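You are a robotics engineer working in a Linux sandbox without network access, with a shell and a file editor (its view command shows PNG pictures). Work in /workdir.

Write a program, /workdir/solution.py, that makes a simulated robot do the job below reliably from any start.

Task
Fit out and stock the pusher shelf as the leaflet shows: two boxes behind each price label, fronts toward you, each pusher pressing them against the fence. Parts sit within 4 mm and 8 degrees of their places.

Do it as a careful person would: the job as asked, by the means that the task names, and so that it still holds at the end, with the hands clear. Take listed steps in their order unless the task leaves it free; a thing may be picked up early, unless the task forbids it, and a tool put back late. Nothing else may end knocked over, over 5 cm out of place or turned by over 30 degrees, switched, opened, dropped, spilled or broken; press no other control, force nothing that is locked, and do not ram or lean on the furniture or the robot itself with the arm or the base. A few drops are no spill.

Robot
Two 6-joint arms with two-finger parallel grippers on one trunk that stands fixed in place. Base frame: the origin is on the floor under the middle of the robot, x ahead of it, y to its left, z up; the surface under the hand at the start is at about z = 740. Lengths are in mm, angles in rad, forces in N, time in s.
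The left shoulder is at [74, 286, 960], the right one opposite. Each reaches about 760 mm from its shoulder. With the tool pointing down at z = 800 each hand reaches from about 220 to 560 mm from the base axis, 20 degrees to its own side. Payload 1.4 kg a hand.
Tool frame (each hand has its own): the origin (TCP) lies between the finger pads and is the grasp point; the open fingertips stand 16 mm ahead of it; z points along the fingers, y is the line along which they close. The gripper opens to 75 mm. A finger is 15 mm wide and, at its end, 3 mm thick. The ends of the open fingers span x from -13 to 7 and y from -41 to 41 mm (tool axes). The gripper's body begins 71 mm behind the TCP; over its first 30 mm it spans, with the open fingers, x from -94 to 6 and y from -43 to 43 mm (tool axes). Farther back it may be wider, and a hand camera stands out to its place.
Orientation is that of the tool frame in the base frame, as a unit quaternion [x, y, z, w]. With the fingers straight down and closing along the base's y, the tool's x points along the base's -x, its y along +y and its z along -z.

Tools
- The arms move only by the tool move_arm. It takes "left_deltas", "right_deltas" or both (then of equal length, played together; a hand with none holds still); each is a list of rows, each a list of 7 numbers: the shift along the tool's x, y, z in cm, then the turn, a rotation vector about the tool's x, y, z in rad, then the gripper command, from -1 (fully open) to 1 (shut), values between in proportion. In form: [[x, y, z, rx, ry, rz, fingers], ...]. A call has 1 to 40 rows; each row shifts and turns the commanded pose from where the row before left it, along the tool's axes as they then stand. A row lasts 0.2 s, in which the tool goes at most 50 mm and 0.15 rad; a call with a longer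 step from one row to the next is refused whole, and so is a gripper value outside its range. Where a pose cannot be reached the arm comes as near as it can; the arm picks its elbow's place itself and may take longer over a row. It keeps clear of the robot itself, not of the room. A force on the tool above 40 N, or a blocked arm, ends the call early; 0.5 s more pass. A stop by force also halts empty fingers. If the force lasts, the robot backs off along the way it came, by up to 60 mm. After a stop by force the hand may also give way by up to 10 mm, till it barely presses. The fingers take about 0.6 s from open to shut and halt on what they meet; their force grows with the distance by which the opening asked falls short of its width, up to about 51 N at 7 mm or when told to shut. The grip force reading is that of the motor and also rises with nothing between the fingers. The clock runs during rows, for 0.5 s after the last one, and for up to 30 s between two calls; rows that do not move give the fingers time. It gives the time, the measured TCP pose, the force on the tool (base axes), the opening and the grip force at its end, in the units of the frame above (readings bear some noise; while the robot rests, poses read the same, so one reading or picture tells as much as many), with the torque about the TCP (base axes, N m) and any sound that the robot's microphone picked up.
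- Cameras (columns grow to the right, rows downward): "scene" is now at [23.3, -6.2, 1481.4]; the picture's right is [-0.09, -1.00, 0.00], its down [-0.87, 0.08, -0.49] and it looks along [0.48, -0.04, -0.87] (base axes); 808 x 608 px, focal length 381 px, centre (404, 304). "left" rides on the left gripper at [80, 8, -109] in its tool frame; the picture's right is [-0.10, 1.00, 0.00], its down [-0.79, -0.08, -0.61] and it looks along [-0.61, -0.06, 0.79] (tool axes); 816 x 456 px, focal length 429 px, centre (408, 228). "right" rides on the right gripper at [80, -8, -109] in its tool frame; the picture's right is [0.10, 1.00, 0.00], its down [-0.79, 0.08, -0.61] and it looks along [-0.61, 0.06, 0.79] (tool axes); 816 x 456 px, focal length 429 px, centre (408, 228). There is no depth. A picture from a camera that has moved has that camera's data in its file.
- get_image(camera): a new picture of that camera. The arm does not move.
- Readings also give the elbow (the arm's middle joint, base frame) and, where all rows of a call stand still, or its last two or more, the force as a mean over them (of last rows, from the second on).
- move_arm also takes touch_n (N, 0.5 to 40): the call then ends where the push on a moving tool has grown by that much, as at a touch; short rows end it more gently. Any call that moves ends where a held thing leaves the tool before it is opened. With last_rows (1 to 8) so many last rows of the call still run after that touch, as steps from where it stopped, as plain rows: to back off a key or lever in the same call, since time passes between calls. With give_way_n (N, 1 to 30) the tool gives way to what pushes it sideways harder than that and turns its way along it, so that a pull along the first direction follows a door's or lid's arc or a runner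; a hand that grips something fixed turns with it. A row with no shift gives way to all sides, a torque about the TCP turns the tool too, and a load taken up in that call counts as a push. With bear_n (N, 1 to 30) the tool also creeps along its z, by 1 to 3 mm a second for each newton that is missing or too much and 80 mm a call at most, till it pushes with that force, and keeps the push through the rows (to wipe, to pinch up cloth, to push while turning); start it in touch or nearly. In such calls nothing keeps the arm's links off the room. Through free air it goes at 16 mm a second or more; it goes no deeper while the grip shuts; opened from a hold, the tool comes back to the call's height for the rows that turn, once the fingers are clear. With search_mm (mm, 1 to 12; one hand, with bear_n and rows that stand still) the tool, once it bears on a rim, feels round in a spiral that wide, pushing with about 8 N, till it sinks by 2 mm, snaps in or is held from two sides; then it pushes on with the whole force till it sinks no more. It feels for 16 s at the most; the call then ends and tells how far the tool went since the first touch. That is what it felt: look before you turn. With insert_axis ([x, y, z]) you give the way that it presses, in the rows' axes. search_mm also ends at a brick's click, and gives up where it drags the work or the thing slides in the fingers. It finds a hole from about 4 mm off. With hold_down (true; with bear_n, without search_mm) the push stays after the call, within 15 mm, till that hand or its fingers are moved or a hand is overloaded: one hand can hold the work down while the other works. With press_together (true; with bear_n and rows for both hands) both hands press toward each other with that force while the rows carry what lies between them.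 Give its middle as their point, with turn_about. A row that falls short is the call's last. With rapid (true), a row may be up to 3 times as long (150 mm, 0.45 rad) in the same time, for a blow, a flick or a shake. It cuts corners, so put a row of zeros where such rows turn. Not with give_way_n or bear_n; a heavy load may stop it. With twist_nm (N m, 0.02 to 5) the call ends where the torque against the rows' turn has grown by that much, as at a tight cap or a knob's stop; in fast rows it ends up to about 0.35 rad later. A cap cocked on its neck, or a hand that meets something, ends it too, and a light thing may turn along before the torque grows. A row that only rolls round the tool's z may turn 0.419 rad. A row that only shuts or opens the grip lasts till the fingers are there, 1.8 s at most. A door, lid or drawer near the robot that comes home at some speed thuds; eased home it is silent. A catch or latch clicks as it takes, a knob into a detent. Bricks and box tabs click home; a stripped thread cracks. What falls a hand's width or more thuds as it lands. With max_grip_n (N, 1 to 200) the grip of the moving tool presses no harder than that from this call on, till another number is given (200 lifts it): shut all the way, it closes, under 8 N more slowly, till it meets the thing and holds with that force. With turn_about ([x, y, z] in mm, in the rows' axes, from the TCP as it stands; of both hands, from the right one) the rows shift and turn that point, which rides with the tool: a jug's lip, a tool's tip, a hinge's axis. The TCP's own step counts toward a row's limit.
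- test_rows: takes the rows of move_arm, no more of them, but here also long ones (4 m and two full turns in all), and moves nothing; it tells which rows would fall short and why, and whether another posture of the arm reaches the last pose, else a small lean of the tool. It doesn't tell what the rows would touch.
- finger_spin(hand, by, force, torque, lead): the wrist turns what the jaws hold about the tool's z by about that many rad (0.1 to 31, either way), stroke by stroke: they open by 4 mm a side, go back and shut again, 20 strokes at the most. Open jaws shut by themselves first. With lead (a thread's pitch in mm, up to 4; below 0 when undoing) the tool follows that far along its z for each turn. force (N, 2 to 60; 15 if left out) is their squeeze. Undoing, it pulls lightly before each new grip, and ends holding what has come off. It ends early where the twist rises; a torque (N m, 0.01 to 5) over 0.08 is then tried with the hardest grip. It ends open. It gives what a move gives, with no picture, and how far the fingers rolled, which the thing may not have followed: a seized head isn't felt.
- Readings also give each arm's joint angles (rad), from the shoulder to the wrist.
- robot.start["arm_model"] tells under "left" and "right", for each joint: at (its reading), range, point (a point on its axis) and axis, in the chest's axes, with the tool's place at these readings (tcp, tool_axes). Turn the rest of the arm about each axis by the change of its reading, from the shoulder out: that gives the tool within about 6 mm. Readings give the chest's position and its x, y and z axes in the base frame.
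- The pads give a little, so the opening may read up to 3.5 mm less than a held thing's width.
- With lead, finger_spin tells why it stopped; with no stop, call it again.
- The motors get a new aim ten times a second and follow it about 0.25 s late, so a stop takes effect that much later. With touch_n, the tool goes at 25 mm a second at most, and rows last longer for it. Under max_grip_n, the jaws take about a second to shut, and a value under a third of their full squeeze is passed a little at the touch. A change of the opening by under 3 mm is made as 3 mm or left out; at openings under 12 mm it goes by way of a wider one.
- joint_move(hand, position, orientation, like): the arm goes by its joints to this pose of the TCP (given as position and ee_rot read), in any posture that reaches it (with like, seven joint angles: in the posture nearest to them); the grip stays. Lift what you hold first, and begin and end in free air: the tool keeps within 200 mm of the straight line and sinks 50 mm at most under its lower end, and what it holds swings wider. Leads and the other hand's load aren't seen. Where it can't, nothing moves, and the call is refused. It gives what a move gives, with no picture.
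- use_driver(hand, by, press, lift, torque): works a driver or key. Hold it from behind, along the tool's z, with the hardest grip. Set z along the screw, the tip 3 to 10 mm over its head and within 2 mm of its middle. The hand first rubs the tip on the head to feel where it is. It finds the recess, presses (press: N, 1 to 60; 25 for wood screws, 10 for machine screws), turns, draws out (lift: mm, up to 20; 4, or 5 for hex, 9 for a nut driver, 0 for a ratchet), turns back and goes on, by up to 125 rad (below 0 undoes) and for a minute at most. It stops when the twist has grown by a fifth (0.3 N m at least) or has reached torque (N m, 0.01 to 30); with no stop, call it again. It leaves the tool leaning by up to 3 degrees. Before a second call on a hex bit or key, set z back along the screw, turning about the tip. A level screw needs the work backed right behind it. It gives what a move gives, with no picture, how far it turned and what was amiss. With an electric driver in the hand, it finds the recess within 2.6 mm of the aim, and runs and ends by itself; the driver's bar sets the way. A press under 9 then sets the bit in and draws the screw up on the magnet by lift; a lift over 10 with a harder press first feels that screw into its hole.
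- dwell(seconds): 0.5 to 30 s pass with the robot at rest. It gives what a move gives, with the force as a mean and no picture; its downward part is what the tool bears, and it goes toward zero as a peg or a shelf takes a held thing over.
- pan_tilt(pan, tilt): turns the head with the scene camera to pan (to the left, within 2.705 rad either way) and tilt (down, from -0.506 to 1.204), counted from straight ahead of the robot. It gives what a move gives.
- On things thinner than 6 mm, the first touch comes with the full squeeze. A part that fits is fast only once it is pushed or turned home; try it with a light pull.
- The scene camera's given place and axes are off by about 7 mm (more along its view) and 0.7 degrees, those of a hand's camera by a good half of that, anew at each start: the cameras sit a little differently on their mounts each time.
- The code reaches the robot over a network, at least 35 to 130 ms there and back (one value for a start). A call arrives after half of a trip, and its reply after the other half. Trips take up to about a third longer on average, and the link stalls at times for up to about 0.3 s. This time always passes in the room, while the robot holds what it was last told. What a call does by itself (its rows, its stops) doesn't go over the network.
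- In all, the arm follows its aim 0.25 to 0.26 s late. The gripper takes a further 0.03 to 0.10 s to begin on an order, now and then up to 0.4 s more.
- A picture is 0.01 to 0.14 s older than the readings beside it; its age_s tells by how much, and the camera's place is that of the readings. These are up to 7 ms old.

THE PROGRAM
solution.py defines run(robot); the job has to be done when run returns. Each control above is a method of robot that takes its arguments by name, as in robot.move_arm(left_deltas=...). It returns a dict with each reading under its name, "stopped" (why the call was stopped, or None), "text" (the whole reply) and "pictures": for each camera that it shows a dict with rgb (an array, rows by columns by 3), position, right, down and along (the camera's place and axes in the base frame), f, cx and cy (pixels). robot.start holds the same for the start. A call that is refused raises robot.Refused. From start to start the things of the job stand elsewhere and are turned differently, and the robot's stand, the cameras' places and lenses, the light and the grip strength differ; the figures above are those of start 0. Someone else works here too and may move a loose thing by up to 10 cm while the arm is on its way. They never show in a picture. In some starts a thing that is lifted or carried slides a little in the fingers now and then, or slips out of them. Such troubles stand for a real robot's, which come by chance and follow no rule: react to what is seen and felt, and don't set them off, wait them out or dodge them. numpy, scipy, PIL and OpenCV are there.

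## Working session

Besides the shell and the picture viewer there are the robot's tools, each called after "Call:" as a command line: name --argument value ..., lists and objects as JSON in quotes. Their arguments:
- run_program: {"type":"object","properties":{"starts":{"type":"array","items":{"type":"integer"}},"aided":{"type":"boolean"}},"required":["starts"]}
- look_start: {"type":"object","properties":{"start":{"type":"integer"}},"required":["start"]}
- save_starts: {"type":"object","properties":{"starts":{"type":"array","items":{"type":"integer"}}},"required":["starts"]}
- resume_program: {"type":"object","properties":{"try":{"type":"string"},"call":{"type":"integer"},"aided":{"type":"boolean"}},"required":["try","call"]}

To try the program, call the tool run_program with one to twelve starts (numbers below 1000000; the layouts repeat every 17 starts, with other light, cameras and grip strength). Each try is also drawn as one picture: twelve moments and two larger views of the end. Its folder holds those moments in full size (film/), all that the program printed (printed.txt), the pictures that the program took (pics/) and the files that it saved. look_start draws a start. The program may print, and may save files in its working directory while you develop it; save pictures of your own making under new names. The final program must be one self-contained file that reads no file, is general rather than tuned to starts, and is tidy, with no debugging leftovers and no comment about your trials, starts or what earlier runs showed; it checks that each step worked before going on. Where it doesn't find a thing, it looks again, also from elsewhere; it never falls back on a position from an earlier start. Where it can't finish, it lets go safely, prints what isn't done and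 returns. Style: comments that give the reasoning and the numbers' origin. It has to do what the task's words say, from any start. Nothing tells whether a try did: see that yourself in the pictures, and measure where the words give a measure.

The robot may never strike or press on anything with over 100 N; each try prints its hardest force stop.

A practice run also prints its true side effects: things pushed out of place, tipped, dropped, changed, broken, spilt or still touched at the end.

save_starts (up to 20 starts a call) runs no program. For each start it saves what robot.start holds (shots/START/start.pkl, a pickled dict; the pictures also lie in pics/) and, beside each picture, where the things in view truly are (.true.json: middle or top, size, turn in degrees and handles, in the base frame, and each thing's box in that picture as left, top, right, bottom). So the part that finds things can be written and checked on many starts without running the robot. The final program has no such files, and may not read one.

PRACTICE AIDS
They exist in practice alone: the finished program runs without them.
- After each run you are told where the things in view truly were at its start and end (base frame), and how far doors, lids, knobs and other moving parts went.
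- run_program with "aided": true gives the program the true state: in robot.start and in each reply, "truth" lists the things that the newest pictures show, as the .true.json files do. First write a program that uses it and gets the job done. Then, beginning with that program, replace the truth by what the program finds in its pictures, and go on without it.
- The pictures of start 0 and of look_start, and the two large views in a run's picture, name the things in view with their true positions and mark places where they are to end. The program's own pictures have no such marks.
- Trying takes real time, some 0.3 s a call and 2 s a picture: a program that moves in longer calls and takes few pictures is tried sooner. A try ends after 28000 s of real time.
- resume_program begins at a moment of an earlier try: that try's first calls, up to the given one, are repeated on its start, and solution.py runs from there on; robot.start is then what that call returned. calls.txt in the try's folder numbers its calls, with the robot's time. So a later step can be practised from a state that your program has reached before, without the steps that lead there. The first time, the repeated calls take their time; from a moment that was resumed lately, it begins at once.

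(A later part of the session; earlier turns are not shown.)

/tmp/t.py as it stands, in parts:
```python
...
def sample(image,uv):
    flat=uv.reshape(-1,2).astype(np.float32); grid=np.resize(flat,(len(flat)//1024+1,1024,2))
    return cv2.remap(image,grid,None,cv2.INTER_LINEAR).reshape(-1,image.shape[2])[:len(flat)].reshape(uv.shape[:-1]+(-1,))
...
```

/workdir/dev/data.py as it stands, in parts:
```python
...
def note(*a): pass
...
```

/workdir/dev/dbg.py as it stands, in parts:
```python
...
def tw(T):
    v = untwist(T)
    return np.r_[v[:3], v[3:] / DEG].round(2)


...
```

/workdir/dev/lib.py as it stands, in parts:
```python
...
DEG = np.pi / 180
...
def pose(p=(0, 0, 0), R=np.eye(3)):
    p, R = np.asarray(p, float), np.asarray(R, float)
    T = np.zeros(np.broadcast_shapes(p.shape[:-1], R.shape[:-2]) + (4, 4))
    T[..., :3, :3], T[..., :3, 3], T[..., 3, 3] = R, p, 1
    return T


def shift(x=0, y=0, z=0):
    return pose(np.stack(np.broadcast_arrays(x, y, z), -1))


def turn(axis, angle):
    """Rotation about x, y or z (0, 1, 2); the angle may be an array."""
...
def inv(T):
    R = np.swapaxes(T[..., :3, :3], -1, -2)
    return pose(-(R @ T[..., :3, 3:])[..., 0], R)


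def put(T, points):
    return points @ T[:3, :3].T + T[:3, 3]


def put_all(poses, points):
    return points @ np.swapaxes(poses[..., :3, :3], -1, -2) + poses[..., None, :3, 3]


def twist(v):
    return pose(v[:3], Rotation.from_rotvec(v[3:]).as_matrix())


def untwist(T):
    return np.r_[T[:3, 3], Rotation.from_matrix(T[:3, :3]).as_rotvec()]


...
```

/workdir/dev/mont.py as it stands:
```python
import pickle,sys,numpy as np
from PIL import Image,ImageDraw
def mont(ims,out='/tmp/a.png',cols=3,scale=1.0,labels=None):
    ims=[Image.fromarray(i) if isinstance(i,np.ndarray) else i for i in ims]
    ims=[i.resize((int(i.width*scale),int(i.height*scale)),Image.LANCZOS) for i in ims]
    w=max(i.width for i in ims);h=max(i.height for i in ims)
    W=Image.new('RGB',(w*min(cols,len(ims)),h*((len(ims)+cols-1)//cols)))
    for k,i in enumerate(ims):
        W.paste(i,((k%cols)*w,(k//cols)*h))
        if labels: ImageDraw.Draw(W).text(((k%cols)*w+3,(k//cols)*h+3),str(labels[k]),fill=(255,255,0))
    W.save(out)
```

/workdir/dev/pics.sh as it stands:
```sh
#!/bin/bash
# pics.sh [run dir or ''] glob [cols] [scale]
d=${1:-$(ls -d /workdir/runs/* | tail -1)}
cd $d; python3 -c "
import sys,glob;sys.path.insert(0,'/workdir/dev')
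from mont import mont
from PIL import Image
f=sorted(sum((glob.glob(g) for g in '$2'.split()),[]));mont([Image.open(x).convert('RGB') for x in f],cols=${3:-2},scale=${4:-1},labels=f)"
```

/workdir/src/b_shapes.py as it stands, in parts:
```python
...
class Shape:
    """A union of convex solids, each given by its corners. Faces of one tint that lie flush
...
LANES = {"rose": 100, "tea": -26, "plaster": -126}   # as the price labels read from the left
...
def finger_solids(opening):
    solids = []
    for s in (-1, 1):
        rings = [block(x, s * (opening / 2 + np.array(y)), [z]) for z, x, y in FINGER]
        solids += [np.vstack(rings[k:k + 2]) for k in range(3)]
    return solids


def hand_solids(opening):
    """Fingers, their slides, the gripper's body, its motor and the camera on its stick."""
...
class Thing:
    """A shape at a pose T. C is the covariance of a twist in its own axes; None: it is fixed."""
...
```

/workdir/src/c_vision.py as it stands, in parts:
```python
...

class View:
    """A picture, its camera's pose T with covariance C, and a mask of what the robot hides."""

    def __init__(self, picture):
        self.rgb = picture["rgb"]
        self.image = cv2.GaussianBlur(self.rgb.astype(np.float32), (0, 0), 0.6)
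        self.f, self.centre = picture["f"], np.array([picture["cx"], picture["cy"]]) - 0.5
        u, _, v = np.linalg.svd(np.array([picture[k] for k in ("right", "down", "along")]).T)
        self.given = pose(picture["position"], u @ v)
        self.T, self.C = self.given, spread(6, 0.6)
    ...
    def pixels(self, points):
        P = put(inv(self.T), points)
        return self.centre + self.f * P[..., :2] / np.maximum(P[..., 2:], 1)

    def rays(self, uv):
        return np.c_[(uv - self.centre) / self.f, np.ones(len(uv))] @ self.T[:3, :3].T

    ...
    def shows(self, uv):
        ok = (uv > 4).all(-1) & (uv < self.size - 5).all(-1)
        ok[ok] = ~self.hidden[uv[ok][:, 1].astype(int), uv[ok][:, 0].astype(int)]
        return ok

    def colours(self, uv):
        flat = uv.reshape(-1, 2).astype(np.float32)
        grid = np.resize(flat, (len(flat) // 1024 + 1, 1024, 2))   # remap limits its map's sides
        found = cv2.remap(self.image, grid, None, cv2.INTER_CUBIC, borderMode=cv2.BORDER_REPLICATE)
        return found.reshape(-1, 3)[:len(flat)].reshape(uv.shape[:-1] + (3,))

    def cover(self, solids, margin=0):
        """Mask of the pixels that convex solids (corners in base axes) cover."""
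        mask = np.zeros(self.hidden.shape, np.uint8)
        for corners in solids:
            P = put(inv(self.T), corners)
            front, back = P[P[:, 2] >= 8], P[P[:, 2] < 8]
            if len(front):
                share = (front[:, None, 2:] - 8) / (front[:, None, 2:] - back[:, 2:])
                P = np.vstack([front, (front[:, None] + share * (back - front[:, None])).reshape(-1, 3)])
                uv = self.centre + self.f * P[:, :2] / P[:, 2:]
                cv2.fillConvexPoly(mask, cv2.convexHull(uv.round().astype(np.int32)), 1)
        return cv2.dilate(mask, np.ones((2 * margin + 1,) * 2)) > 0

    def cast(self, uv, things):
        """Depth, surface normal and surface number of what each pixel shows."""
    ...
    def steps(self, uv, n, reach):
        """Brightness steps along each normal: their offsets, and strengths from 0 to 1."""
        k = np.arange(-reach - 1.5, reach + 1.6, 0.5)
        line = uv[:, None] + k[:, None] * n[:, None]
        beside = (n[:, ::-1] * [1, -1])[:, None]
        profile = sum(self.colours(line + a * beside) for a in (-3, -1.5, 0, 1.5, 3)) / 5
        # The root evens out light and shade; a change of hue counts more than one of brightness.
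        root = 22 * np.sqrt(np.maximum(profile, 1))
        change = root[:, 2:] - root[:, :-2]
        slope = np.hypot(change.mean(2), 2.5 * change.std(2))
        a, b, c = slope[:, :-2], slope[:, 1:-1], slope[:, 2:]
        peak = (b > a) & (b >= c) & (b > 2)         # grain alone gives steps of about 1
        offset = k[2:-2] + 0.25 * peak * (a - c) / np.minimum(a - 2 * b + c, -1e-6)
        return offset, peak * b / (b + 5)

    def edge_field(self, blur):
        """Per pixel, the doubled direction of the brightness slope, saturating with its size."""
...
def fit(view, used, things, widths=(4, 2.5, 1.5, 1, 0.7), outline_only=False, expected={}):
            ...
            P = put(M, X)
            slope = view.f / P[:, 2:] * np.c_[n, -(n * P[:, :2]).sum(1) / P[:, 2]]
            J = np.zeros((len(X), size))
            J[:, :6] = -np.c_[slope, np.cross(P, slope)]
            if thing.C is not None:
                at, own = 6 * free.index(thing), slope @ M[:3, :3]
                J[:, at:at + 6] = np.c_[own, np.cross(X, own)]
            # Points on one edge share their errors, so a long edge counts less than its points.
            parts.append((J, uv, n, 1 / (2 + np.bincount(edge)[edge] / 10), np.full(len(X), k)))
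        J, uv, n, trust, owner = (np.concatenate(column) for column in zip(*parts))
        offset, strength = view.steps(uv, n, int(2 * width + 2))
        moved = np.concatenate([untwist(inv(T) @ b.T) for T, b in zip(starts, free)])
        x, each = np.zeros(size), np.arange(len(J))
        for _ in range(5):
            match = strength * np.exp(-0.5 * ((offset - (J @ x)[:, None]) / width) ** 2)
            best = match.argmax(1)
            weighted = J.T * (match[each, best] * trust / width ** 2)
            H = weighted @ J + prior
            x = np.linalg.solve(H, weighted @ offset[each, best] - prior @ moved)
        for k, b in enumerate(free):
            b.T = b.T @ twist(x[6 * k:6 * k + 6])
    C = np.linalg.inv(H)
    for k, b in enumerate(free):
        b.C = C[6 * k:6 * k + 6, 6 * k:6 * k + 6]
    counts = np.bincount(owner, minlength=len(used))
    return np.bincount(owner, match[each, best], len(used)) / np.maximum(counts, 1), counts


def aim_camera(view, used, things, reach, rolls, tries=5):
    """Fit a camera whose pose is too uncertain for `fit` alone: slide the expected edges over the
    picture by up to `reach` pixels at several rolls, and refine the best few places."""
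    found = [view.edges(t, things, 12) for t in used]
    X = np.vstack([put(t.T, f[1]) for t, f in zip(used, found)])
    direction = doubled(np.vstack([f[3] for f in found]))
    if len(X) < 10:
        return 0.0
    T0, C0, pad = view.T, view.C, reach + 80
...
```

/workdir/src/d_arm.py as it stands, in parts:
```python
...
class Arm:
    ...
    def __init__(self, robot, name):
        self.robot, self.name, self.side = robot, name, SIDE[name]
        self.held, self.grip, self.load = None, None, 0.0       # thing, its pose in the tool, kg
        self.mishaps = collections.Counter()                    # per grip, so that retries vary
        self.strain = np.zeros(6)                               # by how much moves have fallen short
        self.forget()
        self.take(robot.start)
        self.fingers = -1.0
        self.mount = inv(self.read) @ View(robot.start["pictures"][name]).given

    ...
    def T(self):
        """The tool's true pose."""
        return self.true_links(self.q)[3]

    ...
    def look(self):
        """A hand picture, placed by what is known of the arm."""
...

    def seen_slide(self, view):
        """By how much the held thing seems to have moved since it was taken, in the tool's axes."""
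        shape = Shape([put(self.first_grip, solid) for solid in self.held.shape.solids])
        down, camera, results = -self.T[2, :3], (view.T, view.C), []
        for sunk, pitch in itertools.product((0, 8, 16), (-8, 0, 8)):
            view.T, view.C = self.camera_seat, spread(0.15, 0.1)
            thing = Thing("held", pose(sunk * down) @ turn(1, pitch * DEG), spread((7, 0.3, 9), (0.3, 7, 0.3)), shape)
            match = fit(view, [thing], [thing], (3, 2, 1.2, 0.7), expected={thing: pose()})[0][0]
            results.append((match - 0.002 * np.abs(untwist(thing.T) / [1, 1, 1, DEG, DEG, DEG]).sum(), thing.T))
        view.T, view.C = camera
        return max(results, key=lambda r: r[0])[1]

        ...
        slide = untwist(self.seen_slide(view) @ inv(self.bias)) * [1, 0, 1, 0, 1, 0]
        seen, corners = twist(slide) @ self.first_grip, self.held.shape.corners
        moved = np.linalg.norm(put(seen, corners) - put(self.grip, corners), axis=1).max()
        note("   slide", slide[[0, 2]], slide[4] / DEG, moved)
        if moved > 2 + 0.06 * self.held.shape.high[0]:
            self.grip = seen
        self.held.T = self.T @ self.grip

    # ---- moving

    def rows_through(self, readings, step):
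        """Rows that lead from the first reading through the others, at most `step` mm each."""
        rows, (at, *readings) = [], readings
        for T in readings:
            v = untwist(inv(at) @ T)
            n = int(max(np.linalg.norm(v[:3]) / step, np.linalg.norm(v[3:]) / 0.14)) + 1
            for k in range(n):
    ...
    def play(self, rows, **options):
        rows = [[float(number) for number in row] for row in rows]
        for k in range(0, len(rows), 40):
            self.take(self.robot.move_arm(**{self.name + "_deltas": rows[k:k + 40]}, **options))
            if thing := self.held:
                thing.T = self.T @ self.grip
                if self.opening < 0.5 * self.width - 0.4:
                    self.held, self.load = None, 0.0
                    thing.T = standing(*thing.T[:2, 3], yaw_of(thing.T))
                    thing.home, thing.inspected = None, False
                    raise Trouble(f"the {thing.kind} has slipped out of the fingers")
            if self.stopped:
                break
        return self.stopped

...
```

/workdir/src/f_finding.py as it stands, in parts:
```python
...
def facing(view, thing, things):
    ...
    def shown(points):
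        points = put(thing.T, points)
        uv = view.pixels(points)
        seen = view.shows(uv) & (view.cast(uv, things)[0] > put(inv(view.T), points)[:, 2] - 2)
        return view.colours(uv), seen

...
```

```bash
cd /workdir; f(){ awk -v a=$2 -v b=$3 '{n=substr($1,2)+0} n>=a && n<=b' runs/$1/log.txt | sed 's/ sh0.*corr/ corr/; s/\[.stops so.*//' | cut -c1-170; }; declare -f f > dev/range.sh; f 021_start58 830 878; echo; f 021_start58 1135 1215; echo; f 021_start45 985 1038
```

```text
[830 1204]   look l corr [-0.68  0.5   0.02  0.02  0.    0.02] true-est [2.3 0.3 0. ] dyaw 0.6 tilt 0 (est 0) w=68.0
[833 1207]   look l corr [-0.45 -0.13 -0.39  0.09  0.01  0.03] true-est [1.6 0.4 0. ] dyaw 0.5 tilt 0 (est 0) w=68.0
[839 1213]    at grip [ 0.04  0.18 -0.01 -0.11 -0.14 -0.16] 0.61
[842 1216]    bias [-0.94 -0.04  1.41 -0.05 -1.27 -0.29] opening 41.8
[845 1222]    RESTING 0.5
[848 1226]    RESTING 1.3
[850 1226]    slide [-2.1  -2.79] 5.49 10.07
[850 1226]   look l corr [-0.87  0.69  0.7  -0.04 -0.06  0.04] true-est [ 3.3 -0.2 -2.2] dyaw 0.0 tilt 1 (est 5) w=41.8
[853 1229]    slide [0.12 0.32] 0.32 9.89
[853 1229]   look l corr [-0.42  0.02  0.44  0.05 -0.    0.03] true-est [ 2.2 -0.5  0.9] dyaw -0.1 tilt 5 (est 5) w=41.8
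[856 1232]    slide [-2.51 -2.53] 5.13 9.02
[856 1232]   look l corr [ 0.57  0.52 -0.3  -0.05  0.05 -0.06] true-est [ 0.8 -0.4 -1.6] dyaw -0.0 tilt 1 (est 4) w=41.8
[856 1232]    room 0.39 0.52
[860 1237] peck -5 0.0 [-5.13  0.97 44.26 -4.2   1.19 59.05]
[862 1241] levelled [-3.01  1.73 46.43 -2.96  0.9  49.7 ]
[867 1248] down [ 2.96  1.66 18.59  2.97  3.14 17.83]
[868 1251] pushed [ 2.39  0.3  12.92  2.41  1.77 11.4 ]
[869 1253]    SAID stopped in row 7 (left hand): the arm was blocked; the commanded pose is now the measured one 
[873 1260]    RESTING 0.6
[876 1262]    RESTING 0.5
[878 1263]    slide [ 4.5  14.64] 0.88 23.06
[878 1263]   look l corr [ 0.4  -0.68 -0.65  0.05  0.13 -0.11] true-est [ 8.6 -0.3 21.6] dyaw 0.3 tilt 30 (est 4) w=41.8

[1138 1601]   OFF tea None true-est [ 0.6 -1.4  6.1] dyaw 1.0 tilt 0 (est 0)
[1138 1601] survey: pushers [np.float64(134.5), np.float64(134.5), np.float64(134.5)] missing []
[1138 1601] STEP back tea box
[1138 1601] leg right tea [ 393.3  182.7  734.     0.3   -0.  -112.5] [ 15.  -0.  66. 180.  30.  -0.] 0 goal [594.3 -40.2 765.6  10.   -0.  -90.5]
[1142 1611]   look r fe0.32/34 ro0.67/76 ro0.62/17 te0.72/88 corr [-0.28 -0.39 -0.32  0.1  -0.05  0.02] true-est [ 6.2 -0.3  6.1] dyaw 0.3 tilt 0 (est 0) w=68.0
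[1145 1613]   look r corr [-0.31 -1.13  0.61  0.19  0.02 -0.07] true-est [10.  -0.9  6.1] dyaw 0.2 tilt 0 (est 0) w=68.0
[1151 1619]    at grip [ 4.74 -0.44  2.67  0.12  0.4  -0.16] 0.41
[1156 1626]    RESTING 0.5
[1160 1631]   OFF divider divider 4 true-est [  0.1 -74.3   0.5] dyaw -0.0 tilt 0 (est 0)
[1160 1631]   OFF tea None true-est [ 3.7 -2.4  6.1] dyaw 0.4 tilt 0 (est 0)
[1160 1631] survey: pushers [np.float64(134.5), np.float64(134.5), np.float64(134.5)] missing []
[1163 1635]   look l corr [ 1.16  0.25 -0.88 -0.22  0.33 -0.31] true-est [-1.  -7.5  6.1] dyaw 0.3 tilt 0 (est 0) w=50.0
[1163 1635] STEP back tea box
[1163 1635] leg right tea [ 398.4  178.9  734.     0.3   -0.  -111.8] [ 15.  -0.  66. 180.  40.  -0.] 0 goal [587.6 -40.1 763.8   5.   -0.  -90.5]
[1169 1648]   look r ro0.62/80 ro0.70/22 te0.73/87 corr [ 0.13 -0.55  0.32  0.04  0.   -0.11] true-est [ 6.7 -1.4  6.1] dyaw 0.3 tilt 0 (est 0) w=68.0
[1172 1651]   look r fe0.41/66 st0.73/31 ro0.59/57 te0.47/162 corr [ 0.23  0.25 -0.24 -0.02  0.03 -0.01] true-est [13.8  0.1  6.1] dyaw 0.6 tilt 0 (est 0) w=68.0
[1178 1656]    at grip [ 0.18 -0.08 -0.98 -0.1  -0.25  0.07] 0.76
[1181 1660]    bias [ 4.09  0.14 -6.63 -0.02  1.41  0.17] opening 41.8
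[1184 1666]    RESTING 1.1
[1187 1669]    RESTING 1.4
[1189 1670]    slide [-1.57 -2.05] 0.79 3.36
[1189 1670]   look r corr [-0.02 -0.24 -0.14  0.01 -0.1  -0.04] true-est [13.1 -0.7  5.9] dyaw 0.6 tilt 11 (est 12) w=41.8
[1189 1670]    room 0.28 0.33
[1193 1675] peck -5 0.0 [-6.24  4.16 49.44 -5.24  4.3  64.72]
[1198 1680] peck -9 -2.08 [-10.22   2.95  47.99  -9.26   3.62  62.99]
[1200 1684] levelled [-3.    3.37 46.29 -2.98  3.8  48.3 ]
[1205 1691] down [-8.9  12.22 18.94 -8.81 12.1  23.55]
[1206 1695] pushed [-8.31 10.27 16.43 -8.21 10.02 21.44]
[1207 1699]    SAID stopped in row 15 (right hand): the arm was blocked; the commanded pose is now the measured one 
[1213 1708]    RESTING 0.6
[1215 1709]    slide [1.63 3.49] -3.1 7.58
[1215 1709]   look r fe0.44/73 st0.70/37 ro0.60/69 corr [-0.55  1.01  0.14 -0.1  -0.08 -0.02] true-est [22.1 -1.7 16.5] dyaw -0.7 tilt 33 (est 3) w=41.8

[985 1473] TILTED {'name': 'shelf divider', 'centre': [580.0, 89.0, 784.0], 'size': [16.0, 163.0, 66.0], 'yaw': 90.0, 'tilt': 5, 'foot_top_z': [750.0, 817.0]}
[985 1473] TILTED {'name': 'shelf divider', 'centre': [580.0, -36.0, 784.0], 'size': [16.0, 163.0, 66.0], 'yaw': -90.0, 'tilt': 5, 'foot_top_z': [750.0, 817.0]}
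[985 1473] TILTED {'name': 'tea soap box', 'centre': [513.0, 20.0, 834.0], 'size': [118.0, 42.0, 82.0], 'yaw': -102.0, 'tilt': 55, 'foot_top_z': [762.0, 906.0]}
[985 1473] TILTED {'name': 'plaster box', 'centre': [553.0, -81.0, 833.0], 'size': [66.0, 40.0, 90.0], 'yaw': -90.0, 'tilt': 52, 'foot_top_z': [778.0, 888.0]}
[985 1473] TILTED {'name': 'plaster box', 'centre': [503.0, -80.0, 812.0], 'size': [66.0, 40.0, 90.0], 'yaw': -90.0, 'tilt': 20, 'foot_top_z': [762.0, 861.0]}
[985 1473]   OFF plaster front plaster box true-est [ 0.2 -3.   8. ] dyaw -0.0 tilt 20 (est 3)
[985 1473]   OFF tea front tea box true-est [ 4.7 -1.6 31. ] dyaw -12.0 tilt 55 (est 0)
[985 1473]   OFF plaster back plaster box true-est [ -6.1 -16.   26. ] dyaw 0.0 tilt 52 (est 0)
[985 1473] survey: pushers [np.float64(134.5), np.float64(134.5), np.float64(134.5)] missing []
[985 1473] STEP back rose box
[985 1473] leg left rose [ 363.   315.8  740.    -0.     0.  -106.4] [  0.   0.  66. 180. -20.  -0.] 0 goal [585.2 152.2 762.   -0.    0.  -90.8]
[988 1480]    RESTING 0.9
[990 1481]   look l corr [ 0.53  0.43 -0.34 -0.08  0.16  0.03] true-est [-0.7  3.4  0. ] dyaw 0.3 tilt 0 (est 0) w=67.8
[992 1483]    RESTING 0.6
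[994 1484]   look l corr [ 0.44 -0.5  -0.76  0.02  0.07 -0.08] true-est [-0.5  2.1  0. ] dyaw 0.3 tilt 0 (est 0) w=67.8
[1000 1490]    at grip [ 1.02  1.04  0.63 -0.17 -0.    0.11] 0.77
[1003 1493]    bias [-1.83 -0.33 -3.76 -0.   -2.81 -0.21] opening 41.8
[1008 1499]    RESTING 2.0
[1009 1500]    RESTING 8.2
[1010 1501]    RESTING 2.1
[1012 1502]    slide [-1.9  0.1] -3.64 7.52
[1012 1502]   look l corr [-0.07  0.66 -0.04 -0.08 -0.06 -0.12] true-est [-0.9 -6.9  0.7] dyaw -0.2 tilt 7 (est 5) w=41.8
[1014 1504]    RESTING 3.1
[1016 1505]    slide [-1.86 -0.17] -3.93 0.69
[1016 1505]   look l corr [ 0.    0.9  -0.54 -0.09  0.1  -0.04] true-est [ 0.5 -5.6 -0.5] dyaw -0.1 tilt 2 (est 3) w=41.8
[1016 1505]    room 0.23 0.36
[1020 1510] peck -5 0.0 [-6.28  0.57 41.07 -5.3   0.24 56.26]
[1022 1513] levelled [-8.5   0.54 47.76 -8.29  0.55 54.83]
[1027 1520] down [ 0.55 11.46 13.    0.56 12.94 13.97]
[1028 1523] pushed [-0.63 11.33 11.56 -0.62  9.65 12.83]
[1029 1526] pushed [-1.17 10.03  9.59 -1.15  8.99 10.87]
[1033 1533]    RESTING 3.3
[1034 1534]    RESTING 1.9
[1038 1537]    slide [-4.08  6.79] 2.83 15.7
[1038 1537]   look l corr [ 0.04 -1.    0.46  0.13  0.07  0.1 ] true-est [4.8 4.2 8.6] dyaw -0.8 tilt 27 (est 6) w=41.8
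```

```bash
cd /workdir; python3 - <<'E'
def sub(p,old,new,count=1):
    s=open(p).read(); assert s.count(old)>=1,(p,old[:60]); open(p,'w').write(s.replace(old,new,count))
def between(p,a,b,new):
    s=open(p).read(); i=s.index(a); j=s.index(b,i); open(p,'w').write(s[:i]+new+s[j:])
open('dev/ed.py','w').write('''def sub(p,old,new,count=1):
    p='/workdir/src/'+p; s=open(p).read(); assert s.count(old)>=1,(p,old[:60]); open(p,'w').write(s.replace(old,new,count))
def between(p,a,b,new):
    p='/workdir/src/'+p; s=open(p).read(); i=s.index(a); j=s.index(b,i) if b else len(s); open(p,'w').write(s[:i]+new+s[j:])
''')
exec(open('dev/ed.py').read())
V='c_vision.py'
sub(V,'''class View:
''','''def sample(image, uv):
    """An image's values at an array of pixel places."""
    flat = uv.reshape(-1, 2).astype(np.float32)
    grid = np.resize(flat, (len(flat) // 1024 + 1, 1024, 2))    # remap limits its map's sides
    found = cv2.remap(image, grid, None, cv2.INTER_CUBIC, borderMode=cv2.BORDER_REPLICATE)
    return found.reshape(-1, image.shape[2])[:len(flat)].reshape(uv.shape[:-1] + image.shape[2:])


class View:
''')
between(V,"    def colours(self, uv):","    def cover(","")
sub(V,"sum(self.colours(line + a * beside)","sum(sample(self.image, line + a * beside)")
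sub('f_finding.py',"view.colours(uv)","sample(view.image, uv)")
sub(V,'''            parts.append((J, uv, n, 1 / (2 + np.bincount(edge)[edge] / 10), np.full(len(X), k)))
        J, uv, n, trust, owner =''','''            trust = 1 / (2 + np.bincount(edge)[edge] / 10)
            parts.append((J, uv, n, trust, 2 * k + thing.shape.lengthwise[edge]))
        J, uv, n, trust, group =''')
between(V,"    counts = np.bincount(owner, minlength=len(used))","def aim_camera",'''    # A thing that lies off along its length still matches on its long edges, so they and the
    # others are rated apart. A group of very few points takes the rating of all.
    sums, counts = (np.bincount(group, w, 2 * len(used)).reshape(-1, 2) for w in (match[each, best], None))
    mean = sums.sum(1) / np.maximum(counts.sum(1), 1)
    return np.sqrt(((sums + 3 * mean[:, None]) / (counts + 3)).prod(1)), counts.sum(1)


''')
s=open('src/c_vision.py').read()
s+='''

class Likeness:
    """How a thing looks in the fingers as it is taken, to follow it if it slides. It is seen almost
    edge on and printed lines run close to its edges, which would mislead a fit of its shape.
    All poses are in the tool's axes."""

    BLURS = (4, 2, 0.8)
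    FREEDOM = np.array([10, 0.5, 10, 0.5 * DEG, 10 * DEG, 0.5 * DEG])     # the pads leave it three ways to go

    def __init__(self, view, seat, shape, grip, opening):
        self.view, self.grip = view, grip
        view.T = seat
        view.hidden = view.cover(hand_solids(opening)[6:8], 4)
        grown = [put(grip, solid + 0.7 * np.sign(solid - solid.mean(0))) for solid in shape.solids]
        uv = 2.0 * np.random.default_rng(0).permutation(np.indices(view.size // 2).T.reshape(-1, 2))
        depth, _, surface = view.cast(uv, [Thing("held", pose(), shape=Shape(s)) for s in (grown, finger_solids(opening))])
        on = np.flatnonzero((surface == 0) & view.shows(uv))[:3000]
        self.points = seat[:3, 3] + view.rays(uv[on]) * depth[on, None]
        self.fields = self.fields_of(view)

    def fields_of(self, view):
        view.hidden = self.view.hidden
        return [view.edge_field(blur) for blur in self.BLURS]

    def seen(self, field, slides, count=None):
        """For each slide, the field at the thing's points, as one vector of unit length."""
        values = sample(field, self.view.pixels(put_all(slides, self.points[:count]))).reshape(len(slides), -1)
        return values / (np.linalg.norm(values, axis=1, keepdims=True) + 1e-6)

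    def polish(self, fields, slide):
        """Gauss-Newton steps toward the likest slide near this one. Returns its likeness and it."""
        u, nudges, pull = untwist(slide) / self.FREEDOM, np.tile([0.02, 0.2], 3), 0.06 ** 2
        for old, new in zip(self.fields[1:], fields[1:]):
            wanted = self.seen(old, pose()[None])[0]
            for _ in range(6):
                trials = u + np.vstack([np.zeros(6), np.diag(nudges), -np.diag(nudges)])
                values = self.seen(new, np.array([twist(v * self.FREEDOM) for v in trials]))
                J = (values[1:7] - values[7:]) / (2 * nudges[:, None])
                u = u + np.linalg.solve(J @ J.T + pull * np.eye(6), 1.3 * J @ (wanted - values[0]) - pull * u)
        return values[0] @ wanted - pull / 2 * u @ u, twist(u * self.FREEDOM)

    def follow(self, view):
        """How alike the thing looks in a later picture (0 to 1), and its pose there."""
        fields, grid = self.fields_of(copy.copy(view)), np.mgrid[-12:13:2, -8:21:2, -44:45:2]
        slides = (shift(grid[0], 0, grid[1]) @ turn(1, grid[2] * DEG)).reshape(-1, 4, 4)
        score = self.seen(fields[0], slides, 400) @ self.seen(self.fields[0], pose()[None], 400)[0]
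        score = score.reshape(grid.shape[1:]) - 0.001 * np.linalg.norm(grid, axis=0)
        peaks = np.flatnonzero(score == maximum_filter(score, 3))
        starts = [pose(), *slides[peaks[np.argsort(-score.flat[peaks])[:2]]]]
        likeness, slide = max((self.polish(fields, start) for start in starts), key=lambda r: r[0])
        return likeness, twist(untwist(slide) * [1, 0, 1, 0, 1, 0]) @ self.grip
'''
open('src/c_vision.py','w').write(s)

A='d_arm.py'
between(A,"    def seen_slide(self, view):","    # ---- moving",'''    def hold(self, thing, grip, release):
        """Note that the fingers hold a thing at this pose in the tool, and how it looks there."""
        self.held, self.grip, self.release, self.gripped = thing, grip, release, self.opening
        self.likeness = Likeness(self.look(), self.camera_seat, thing.shape, grip, self.opening)
        note("   bias", "opening", self.opening)

    def check_grip(self, view):
        """Follow a slide of the held thing, if it is larger than the scatter of what is seen."""
        likeness, seen = self.likeness.follow(view)
        corners = self.held.shape.corners
        moved = np.linalg.norm(put(seen, corners) - put(self.grip, corners), axis=1).max()
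        note("   slide", tw(seen @ inv(self.likeness.grip))[[0, 2, 4]], moved, likeness)
        if likeness > 0.3 and moved > (1.5 if self.held.kind in LANES else 0.035 * corners.max()):
            self.grip = seen
        self.held.T = self.T @ self.grip

''')
sub(A,'''        self.held, self.grip, self.load = None, None, 0.0       # thing, its pose in the tool, kg
''','''        self.held, self.grip, self.likeness = None, None, None  # a thing, its pose in the tool, its looks
        self.gripped, self.release = 0.0, 0.0                   # the openings that hold it and let it go
        self.load = 0.0                                         # kg
''')
sub(A,"if self.opening < 0.5 * self.width - 0.4:","if self.opening < 0.5 * self.gripped:")
E
sed -n 1,30p src/b_shapes.py; grep -h "opening" runs/021*/log.txt | awk '{print $NF}' | sort -n | uniq -c | awk '{printf "%s:%s ",$2,$1}'
```

```text
# ------------------------------------------------------------------ shapes

def block(x, y, z):
    return np.array(list(itertools.product(x, y, z)), float)


def across(outline, y):
    """Prism from an outline in x and z."""
    return np.array([(x, side, z) for x, z in outline for side in y], float)


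class Shape:
    """A union of convex solids, each given by its corners. Faces of one tint that lie flush
    show no edge between them."""

    def __init__(self, solids, tints=None):
        planes, first, edges, tint, count = [], [], [], [], 0
        for k, corners in enumerate(solids):
            faces = ConvexHull(corners).equations
            faces = faces[np.unique(faces.round(4) + 0.0, axis=0, return_index=True)[1]]
            on = (np.abs(corners @ faces[:, :3].T + faces[:, 3]) < 1e-3).astype(int)
            edges += list(np.argwhere(np.triu(on @ on.T >= 2, 1)) + count)
            first.append(len(planes))
            planes += list(faces)
            tint += [tints[k] if tints else 0] * len(faces)
            count += len(corners)
        self.solids, self.corners = solids, np.vstack(solids)
        self.planes, self.first, self.edges, self.tint = map(np.array, (planes, first, edges, tint))
2.0:6 2.1:26 2.2:14 3.2:5 3.3:2 3.4:7 10.0:1 10.1:4 10.2:3 10.3:3 38.9:12 39.0:11 39.1:1 41.7:5 41.8:29 42.0:1 42.2:1 42.5:3 45.8:1 64.3:1 
```

```bash
cd /workdir; cat dev/ins.py; python3 - <<'E'
import re,glob,numpy as np,collections
S=collections.defaultdict(list); N=collections.defaultdict(list)
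for f in sorted(glob.glob('runs/021_start*/log.txt')):
    if 'start42' in f: continue
    kind=None
    for l in open(f):
        w=l.split('] ',1)[1].split()
        if w[0]=='leg': kind=w[2]; n=0
        if w[0]=='peck':
            v=[float(x) for x in re.findall(r'-?\d+\.?\d*',l.split('peck')[1])]
            n+=1
            if n==1: S[kind].append([v[2]-v[0],v[3]-v[1],v[4]])
        if w[0] in('slid','levelled'): N[kind].append(n)
for k,v in S.items():
    v=np.array(v); print(k,len(v),'along stray',np.percentile(v[:,0],[0,10,50,90,100]).round(1),'aside',np.percentile(np.abs(v[:,1]),[50,90,100]).round(1),'pecks',np.bincount(N[k]))
E
python3 dev/ins.py fence,strip 021 | cut -c1-250 | head -40
```

```text
import sys,glob,re
for f in sorted(sum((glob.glob(f'/workdir/runs/{p}*/log.txt') for p in sys.argv[2:]),[])):
    cur=None; rows=[]
    for l in open(f):
        t=l.split('] ',1)[1] if '] ' in l else l
        num=lambda s:[float(x) for x in re.findall(r'-?\d+\.?\d*',s)]
        if t.startswith('STEP'): step=t[5:].strip()
        if t.startswith('leg') and 'goal' in t:
            g=num(re.findall(r'\[[^\]]*\]',t)[1]); cur=dict(kind=t.split()[2],s=f"{f.split('/')[-2][-2:]} {l.split()[0][1:]:>4} {step[:9]:9} {t.split()[1][0]} t{g[4]:3.0f}",p=[],r='',e=''); rows.append(cur)
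        if not cur: continue
        if 'look' in t and 'true-est' in t and not cur['p']: cur['e']=str(num(t.split('true-est')[1])[:3])
        if t.startswith('peck'): cur['p'].append(num(t)[2:])
        for k in('slid ','down','pushed','levelled'):
            if t.startswith(k):
                v=num(t); cur['r']+=f" {k[0]}({v[0]:.0f} {v[1]:.0f} {v[2]:.0f}/{v[5]:.0f})"
        if 'seating' in t: cur['r']+=' seat'+('OK' if num(t)[0]==max(num(t)) else 'NO')
        if t.startswith('survey'): cur=None
    for c in rows:
        if c['kind'] in sys.argv[1].split(',') and c['p']:
            v=c['p'][-1]; print(c['s'],c['e'],len(c['p']),f"p({v[0]:.0f} {v[1]:.0f} {v[2]:.0f}/{v[5]:.0f})",c['r'])
divider 29 along stray [-9.8 -4.1 -2.  -0.5  0.7] aside [0.5 2.1 2.9] pecks [ 0 20  6  2  1]
fence 14 along stray [-0.8 -0.7  0.2  3.5  4.6] aside [1.1 1.8 3.1] pecks [0 9 2 1]
strip 8 along stray [-2.  -1.5  0.7  1.8  1.8] aside [1.8 3.5 3.7] pecks [0 3 3 2]
plaster 15 along stray [-6.2 -5.  -1.   0.1  0.9] aside [2.  4.5 9.9] pecks [ 0 13  1]
rose 16 along stray [-3.4 -2.1 -0.6  0.5  1.3] aside [1.2 3.  6.9] pecks [ 0 16]
tea 18 along stray [-14.7  -2.2  -0.7   0.4   6. ] aside [ 2.7  7.5 17.9] pecks [ 0 15  2]
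43  283 fence     r t 10 [-2.1, -2.1, 0.0] 7 p(-5 -4 8/25) 
43  364 fence     l t 10 [-3.2, 0.7, 0.9] 3 p(-7 -1 1/20)  s(-2 1 0/27) d(-1 -0 -0/3) seatOK
43  438 price str l t 10 [-1.2, -0.6, 0.5] 1 p(-6 1 5/20)  s(4 -0 4/15) d(3 -0 1/-1) seatOK
44  273 fence     r t 10 [-1.7, -0.9, 0.5] 1 p(-4 0 -1/14)  s(3 1 -1/18) d(3 1 -0/6) p(3 1 0/6) p(2 1 -0/5) seatOK
44  311 price str r t 10 [0.8, -0.1, 0.6] 2 p(-4 0 7/23)  s(3 -0 3/14) d(3 -0 3/0) seatOK
45  339 fence     l t  0 [0.6, 0.3, 0.3] 2 p(-4 -0 -0/15)  s(2 0 -0/19) d(2 1 -0/7) p(2 -0 -1/6) p(1 -1 -1/5) seatOK
45  382 price str l t 10 [-0.4, 0.3, -1.9] 1 p(-3 0 7/23)  s(3 -0 4/15) d(3 -0 4/6) p(3 -1 0/-1) seatOK
46  304 fence     r t 10 [-0.7, -1.1, -0.4] 1 p(-6 1 -0/16)  s(2 2 0/22) d(2 2 -1/5) p(2 2 -0/4) p(2 1 -0/3) seatOK
46  429 price str r t 10 [-0.8, -0.1, 0.3] 2 p(-4 0 6/23)  s(1 -1 4/14) d(1 -1 4/2) p(1 -1 4/1) p(1 -1 1/-1) seatOK
48  296 fence     l t  0 [0.0, 0.1, -0.0] 1 p(-4 0 -1/15)  s(1 1 -0/21) d(2 0 -0/6) p(1 0 -0/6) p(1 0 -1/6)
48  344 fence     l t 10 [3.1, 0.4, -0.6] 1 p(-5 -0 1/18)  s(4 1 0/20) d(5 1 -0/5) p(5 1 -1/-0) seatOK
48  384 price str l t 10 [-2.9, 2.0, 0.8] 1 p(-6 -1 3/18)  s(6 -2 4/18)
48  434 price str l t 10 [-2.1, 0.8, 1.1] 3 p(-5 -1 6/23)  s(5 -2 4/17) d(6 -2 1/1) seatOK
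52  310 fence     l t  0 [-0.3, 1.0, 0.6] 7 p(-3 -3 10/24) 
52  389 fence     l t 10 [2.7, 1.0, 1.3] 1 p(-6 -0 -3/15)  s(5 -1 -2/17) d(6 -0 -2/3) seatOK
52  427 price str l t 10 [-2.3, 1.3, -0.3] 3 p(-3 -1 4/23)  s(5 -2 6/17) d(5 -2 1/2) seatOK
58  366 fence     l t  0 [0.6, -1.1, -2.4] 1 p(-5 1 6/22)  s(-5 3 4/25) d(-2 2 3/12) p(-2 2 5/8) p(-2 2 5/6)
58  430 fence     l t 10 [-6.1, -0.3, 5.4] 1 p(-6 0 4/22)  s(8 2 4/19)
58  482 fence     l t  0 [-1.1, -1.1, 5.2] 1 p(-2 -1 4/18)  s(8 0 4/19)
58  545 fence     l t 20 [1.6, -1.4, -1.4] 1 p(-5 1 -0/15)  s(0 3 -1/20) d(1 2 0/13) p(-0 1 1/9) p(0 1 3/5) seatNO
58  584 fence     l t 10 [0.9, -0.3, 0.1] 2 p(-5 2 -1/16)  s(2 2 -2/18) d(3 3 -1/5) p(3 3 -1/1) seatOK
58  660 price str r t 10 [-1.6, -2.4, -0.2] 2 p(-4 2 4/20)  s(2 2 3/14) d(2 1 4/2) p(2 -0 1/-1) seatOK
```

```bash
cd /workdir; . dev/range.sh; f 021_start43 270 318 | grep -v REST; f 021_start52 296 345 | grep -v REST; dev/pics.sh runs/021_start43 'o0[23]*.jpg' 1 0.1 >/dev/null; ls runs/021_start43 runs/021_start52 | grep -E "o0(29|30|31|32)" | tr '\n' ' '
```

```text
[272 406] peck -5 0.0 [-6.6   0.48  2.24 -5.65  0.69 19.82]
[273 408] slid [ 0.46  0.38 -0.07  1.65  0.84 19.59]
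[274 410] down [ 2.67  0.18 -0.01  2.68  0.08  1.31]
[280 418]   look r corr [-0.65 -0.05  0.51 -0.04 -0.03 -0.08]  w=13.2
[280 418]    seating [0.78 0.32 0.32 0.32]
[283 424] survey: pushers [np.float64(0.0), np.float64(0.0), np.float64(-0.0)] missing []
[283 424] STEP fence
[283 424] leg right fence [316.1 -39.2 740.    0.   -0.  -89.8] [-40.   0.  44. 180.  10.  -0.] 0 goal [386.5  -8.9 750.   -0.   -0.  -89.2]
[288 435]   look r corr [ 0.21  0.15 -0.21  0.09 -0.05  0.07] true-est [-0.9  0.1  0. ] dyaw 0.5 tilt 0 (est 0) w=30.0
[291 437]   look r corr [ 0.29 -0.11 -0.26  0.02  0.03  0.04] true-est [-1.4  0.1  0. ] dyaw 0.4 tilt 0 (est 0) w=30.0
[297 444]    at grip [ 1.51  0.29  0.65 -0.15  0.17  0.1 ] 0.88
[300 446]    bias [-0.25 -0.27 -2.17 -0.12  1.37 -0.14] opening 3.3
[308 454]    slide [-0.1  -0.96] 0.47 2.72
[308 454]   look r corr [-0.35  0.23 -0.37 -0.04 -0.05 -0.1 ] true-est [-2.1 -2.1  0. ] dyaw -0.2 tilt 1 (est 1) w=3.3
[308 454]    room 0.6 0.62
[312 458] peck -5 0.0 [-0.43 -1.45 10.76 -0.23  0.7  22.26]
[317 463] peck -5 2.02 [-1.9   4.23 10.42 -1.66  4.27 23.11]
[298 446] peck -5 2.17 [-8.26  1.95  4.06 -7.29  1.84 21.87]
[299 448] slid [ 3.05 -0.15 -0.63  4.16 -0.01 18.36]
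[300 449] down [ 2.93  1.48 -0.65  2.95  2.12  1.47]
[306 458]   look r corr [-0.54 -0.52  0.22 -0.03 -0.01 -0.04]  w=13.2
[306 458]    seating [0.59 0.18 0.18 0.32]
[310 465] survey: pushers [np.float64(0.0), np.float64(0.0), np.float64(0.0)] missing []
[310 465] STEP fence
[310 465] leg left fence [398.7 151.  740.   -0.    0.  -87.3] [-50.   0.  44. 180.   0. 180.] 0 goal [494.1 100.3 750.   -0.   -0.  -89.9]
[315 477]   look l corr [ 0.18  0.8   0.09 -0.09  0.05 -0.12] true-est [0.9 0.6 0. ] dyaw 0.2 tilt 0 (est 0) w=30.0
[318 480]   look l corr [-0.05  0.54  0.34 -0.01  0.01 -0.04] true-est [0.9 0.4 0. ] dyaw 0.3 tilt 0 (est 0) w=30.0
[324 486]    at grip [-0.63  0.32  0.31 -0.23 -0.06  0.17] 0.84
[327 488]    bias [ 0.01  0.01 -0.98 -0.22  3.23 -0.06] opening 3.4
[333 495]    slide [ 0.04 -0.22] 1.28 4.85
[333 495]   look l corr [ 0.27  0.17 -0.23 -0.02  0.07  0.  ] true-est [-0.3  1.   0.6] dyaw -0.1 tilt 1 (est 1) w=3.4
[333 495]    room 0.59 0.63
[337 500] peck -5 0.0 [-1.75  3.07  9.52 -1.6   1.69 19.51]
[342 506] peck -5 -0.23 [-2.79  2.67  9.78 -2.48  2.54 24.15]
o0291.jpg o0308.jpg o0306.jpg o0310.jpg o0315.jpg o0318.jpg 
```

```bash
cd /workdir; . dev/range.sh; f 021_start43 312 350 | grep peck; f 021_start52 337 372 | grep peck;  f 021_start58 430 440 | head -0; python3 - <<'E'
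import re,glob
for f in sorted(glob.glob('/workdir/runs/021_start*/log.txt')):
    if 'start42' in f: continue
    seq=[];kind=None
    for l in list(open(f))+['[0 0] leg a b']:
        w=l.split('] ',1)[1].split()
        if w[0]=='leg':
            if 2<len(seq)<7 and kind in('divider','strip','fence'): print(f[-10:-8],kind,seq)
            kind=w[2]; seq=[]
        if w[0]=='peck':
            v=[float(x) for x in re.findall(r'-?\d+\.?\d*',l.split('peck')[1])]; seq.append(f'{v[1]:.1f}>{v[3]:.1f} z{v[4]:.0f}')
E
```

```text
[312 458] peck -5 0.0 [-0.43 -1.45 10.76 -0.23  0.7  22.26]
[317 463] peck -5 2.02 [-1.9   4.23 10.42 -1.66  4.27 23.11]
[322 468] peck -5 -1.55 [-3.63 -0.81 10.4  -3.31 -0.61 25.24]
[327 473] peck -5 2.22 [ 0.96  3.44  8.3   1.07  3.78 16.8 ]
[332 478] peck -5 -3.14 [-1.86 -3.05  7.63 -1.62 -2.28 20.36]
[337 483] peck -5 3.43 [-1.82  3.34  7.79 -1.62  4.07 19.5 ]
[342 488] peck -5 -4.29 [-4.97 -3.98  7.96 -4.56 -3.59 24.51]
[337 500] peck -5 0.0 [-1.75  3.07  9.52 -1.6   1.69 19.51]
[342 506] peck -5 -0.23 [-2.79  2.67  9.78 -2.48  2.54 24.15]
[347 511] peck -5 -3.29 [-3.7  -2.58  9.62 -3.39 -1.01 24.05]
[352 516] peck -5 0.93 [-3.74  2.84  9.6  -3.4   2.83 24.9 ]
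[357 521] peck -5 -4.32 [-5.31 -2.81  9.79 -4.96 -1.57 25.14]
[362 526] peck -5 2.22 [-3.55  2.58  9.14 -3.29  3.3  22.48]
[367 531] peck -5 -5.39 [-2.97 -2.67  9.84 -2.67 -2.85 24.17]
43 fence ['0.0>1.4 z12', '0.6>2.2 z11', '-2.3>-1.0 z1']
44 divider ['0.0>2.2 z10', '0.2>1.1 z10', '-2.3>-1.4 z6']
45 divider ['0.0>-0.5 z8', '1.6>0.8 z8', '-0.9>-1.1 z8', '3.0>3.4 z0']
48 divider ['0.0>1.8 z10', '0.4>3.2 z10', '-2.9>-1.1 z2']
48 strip ['0.0>3.7 z14', '-0.6>2.0 z14', '-3.4>-1.3 z6']
52 strip ['0.0>3.0 z14', '-0.2>3.6 z15', '-3.6>-0.8 z4']
```

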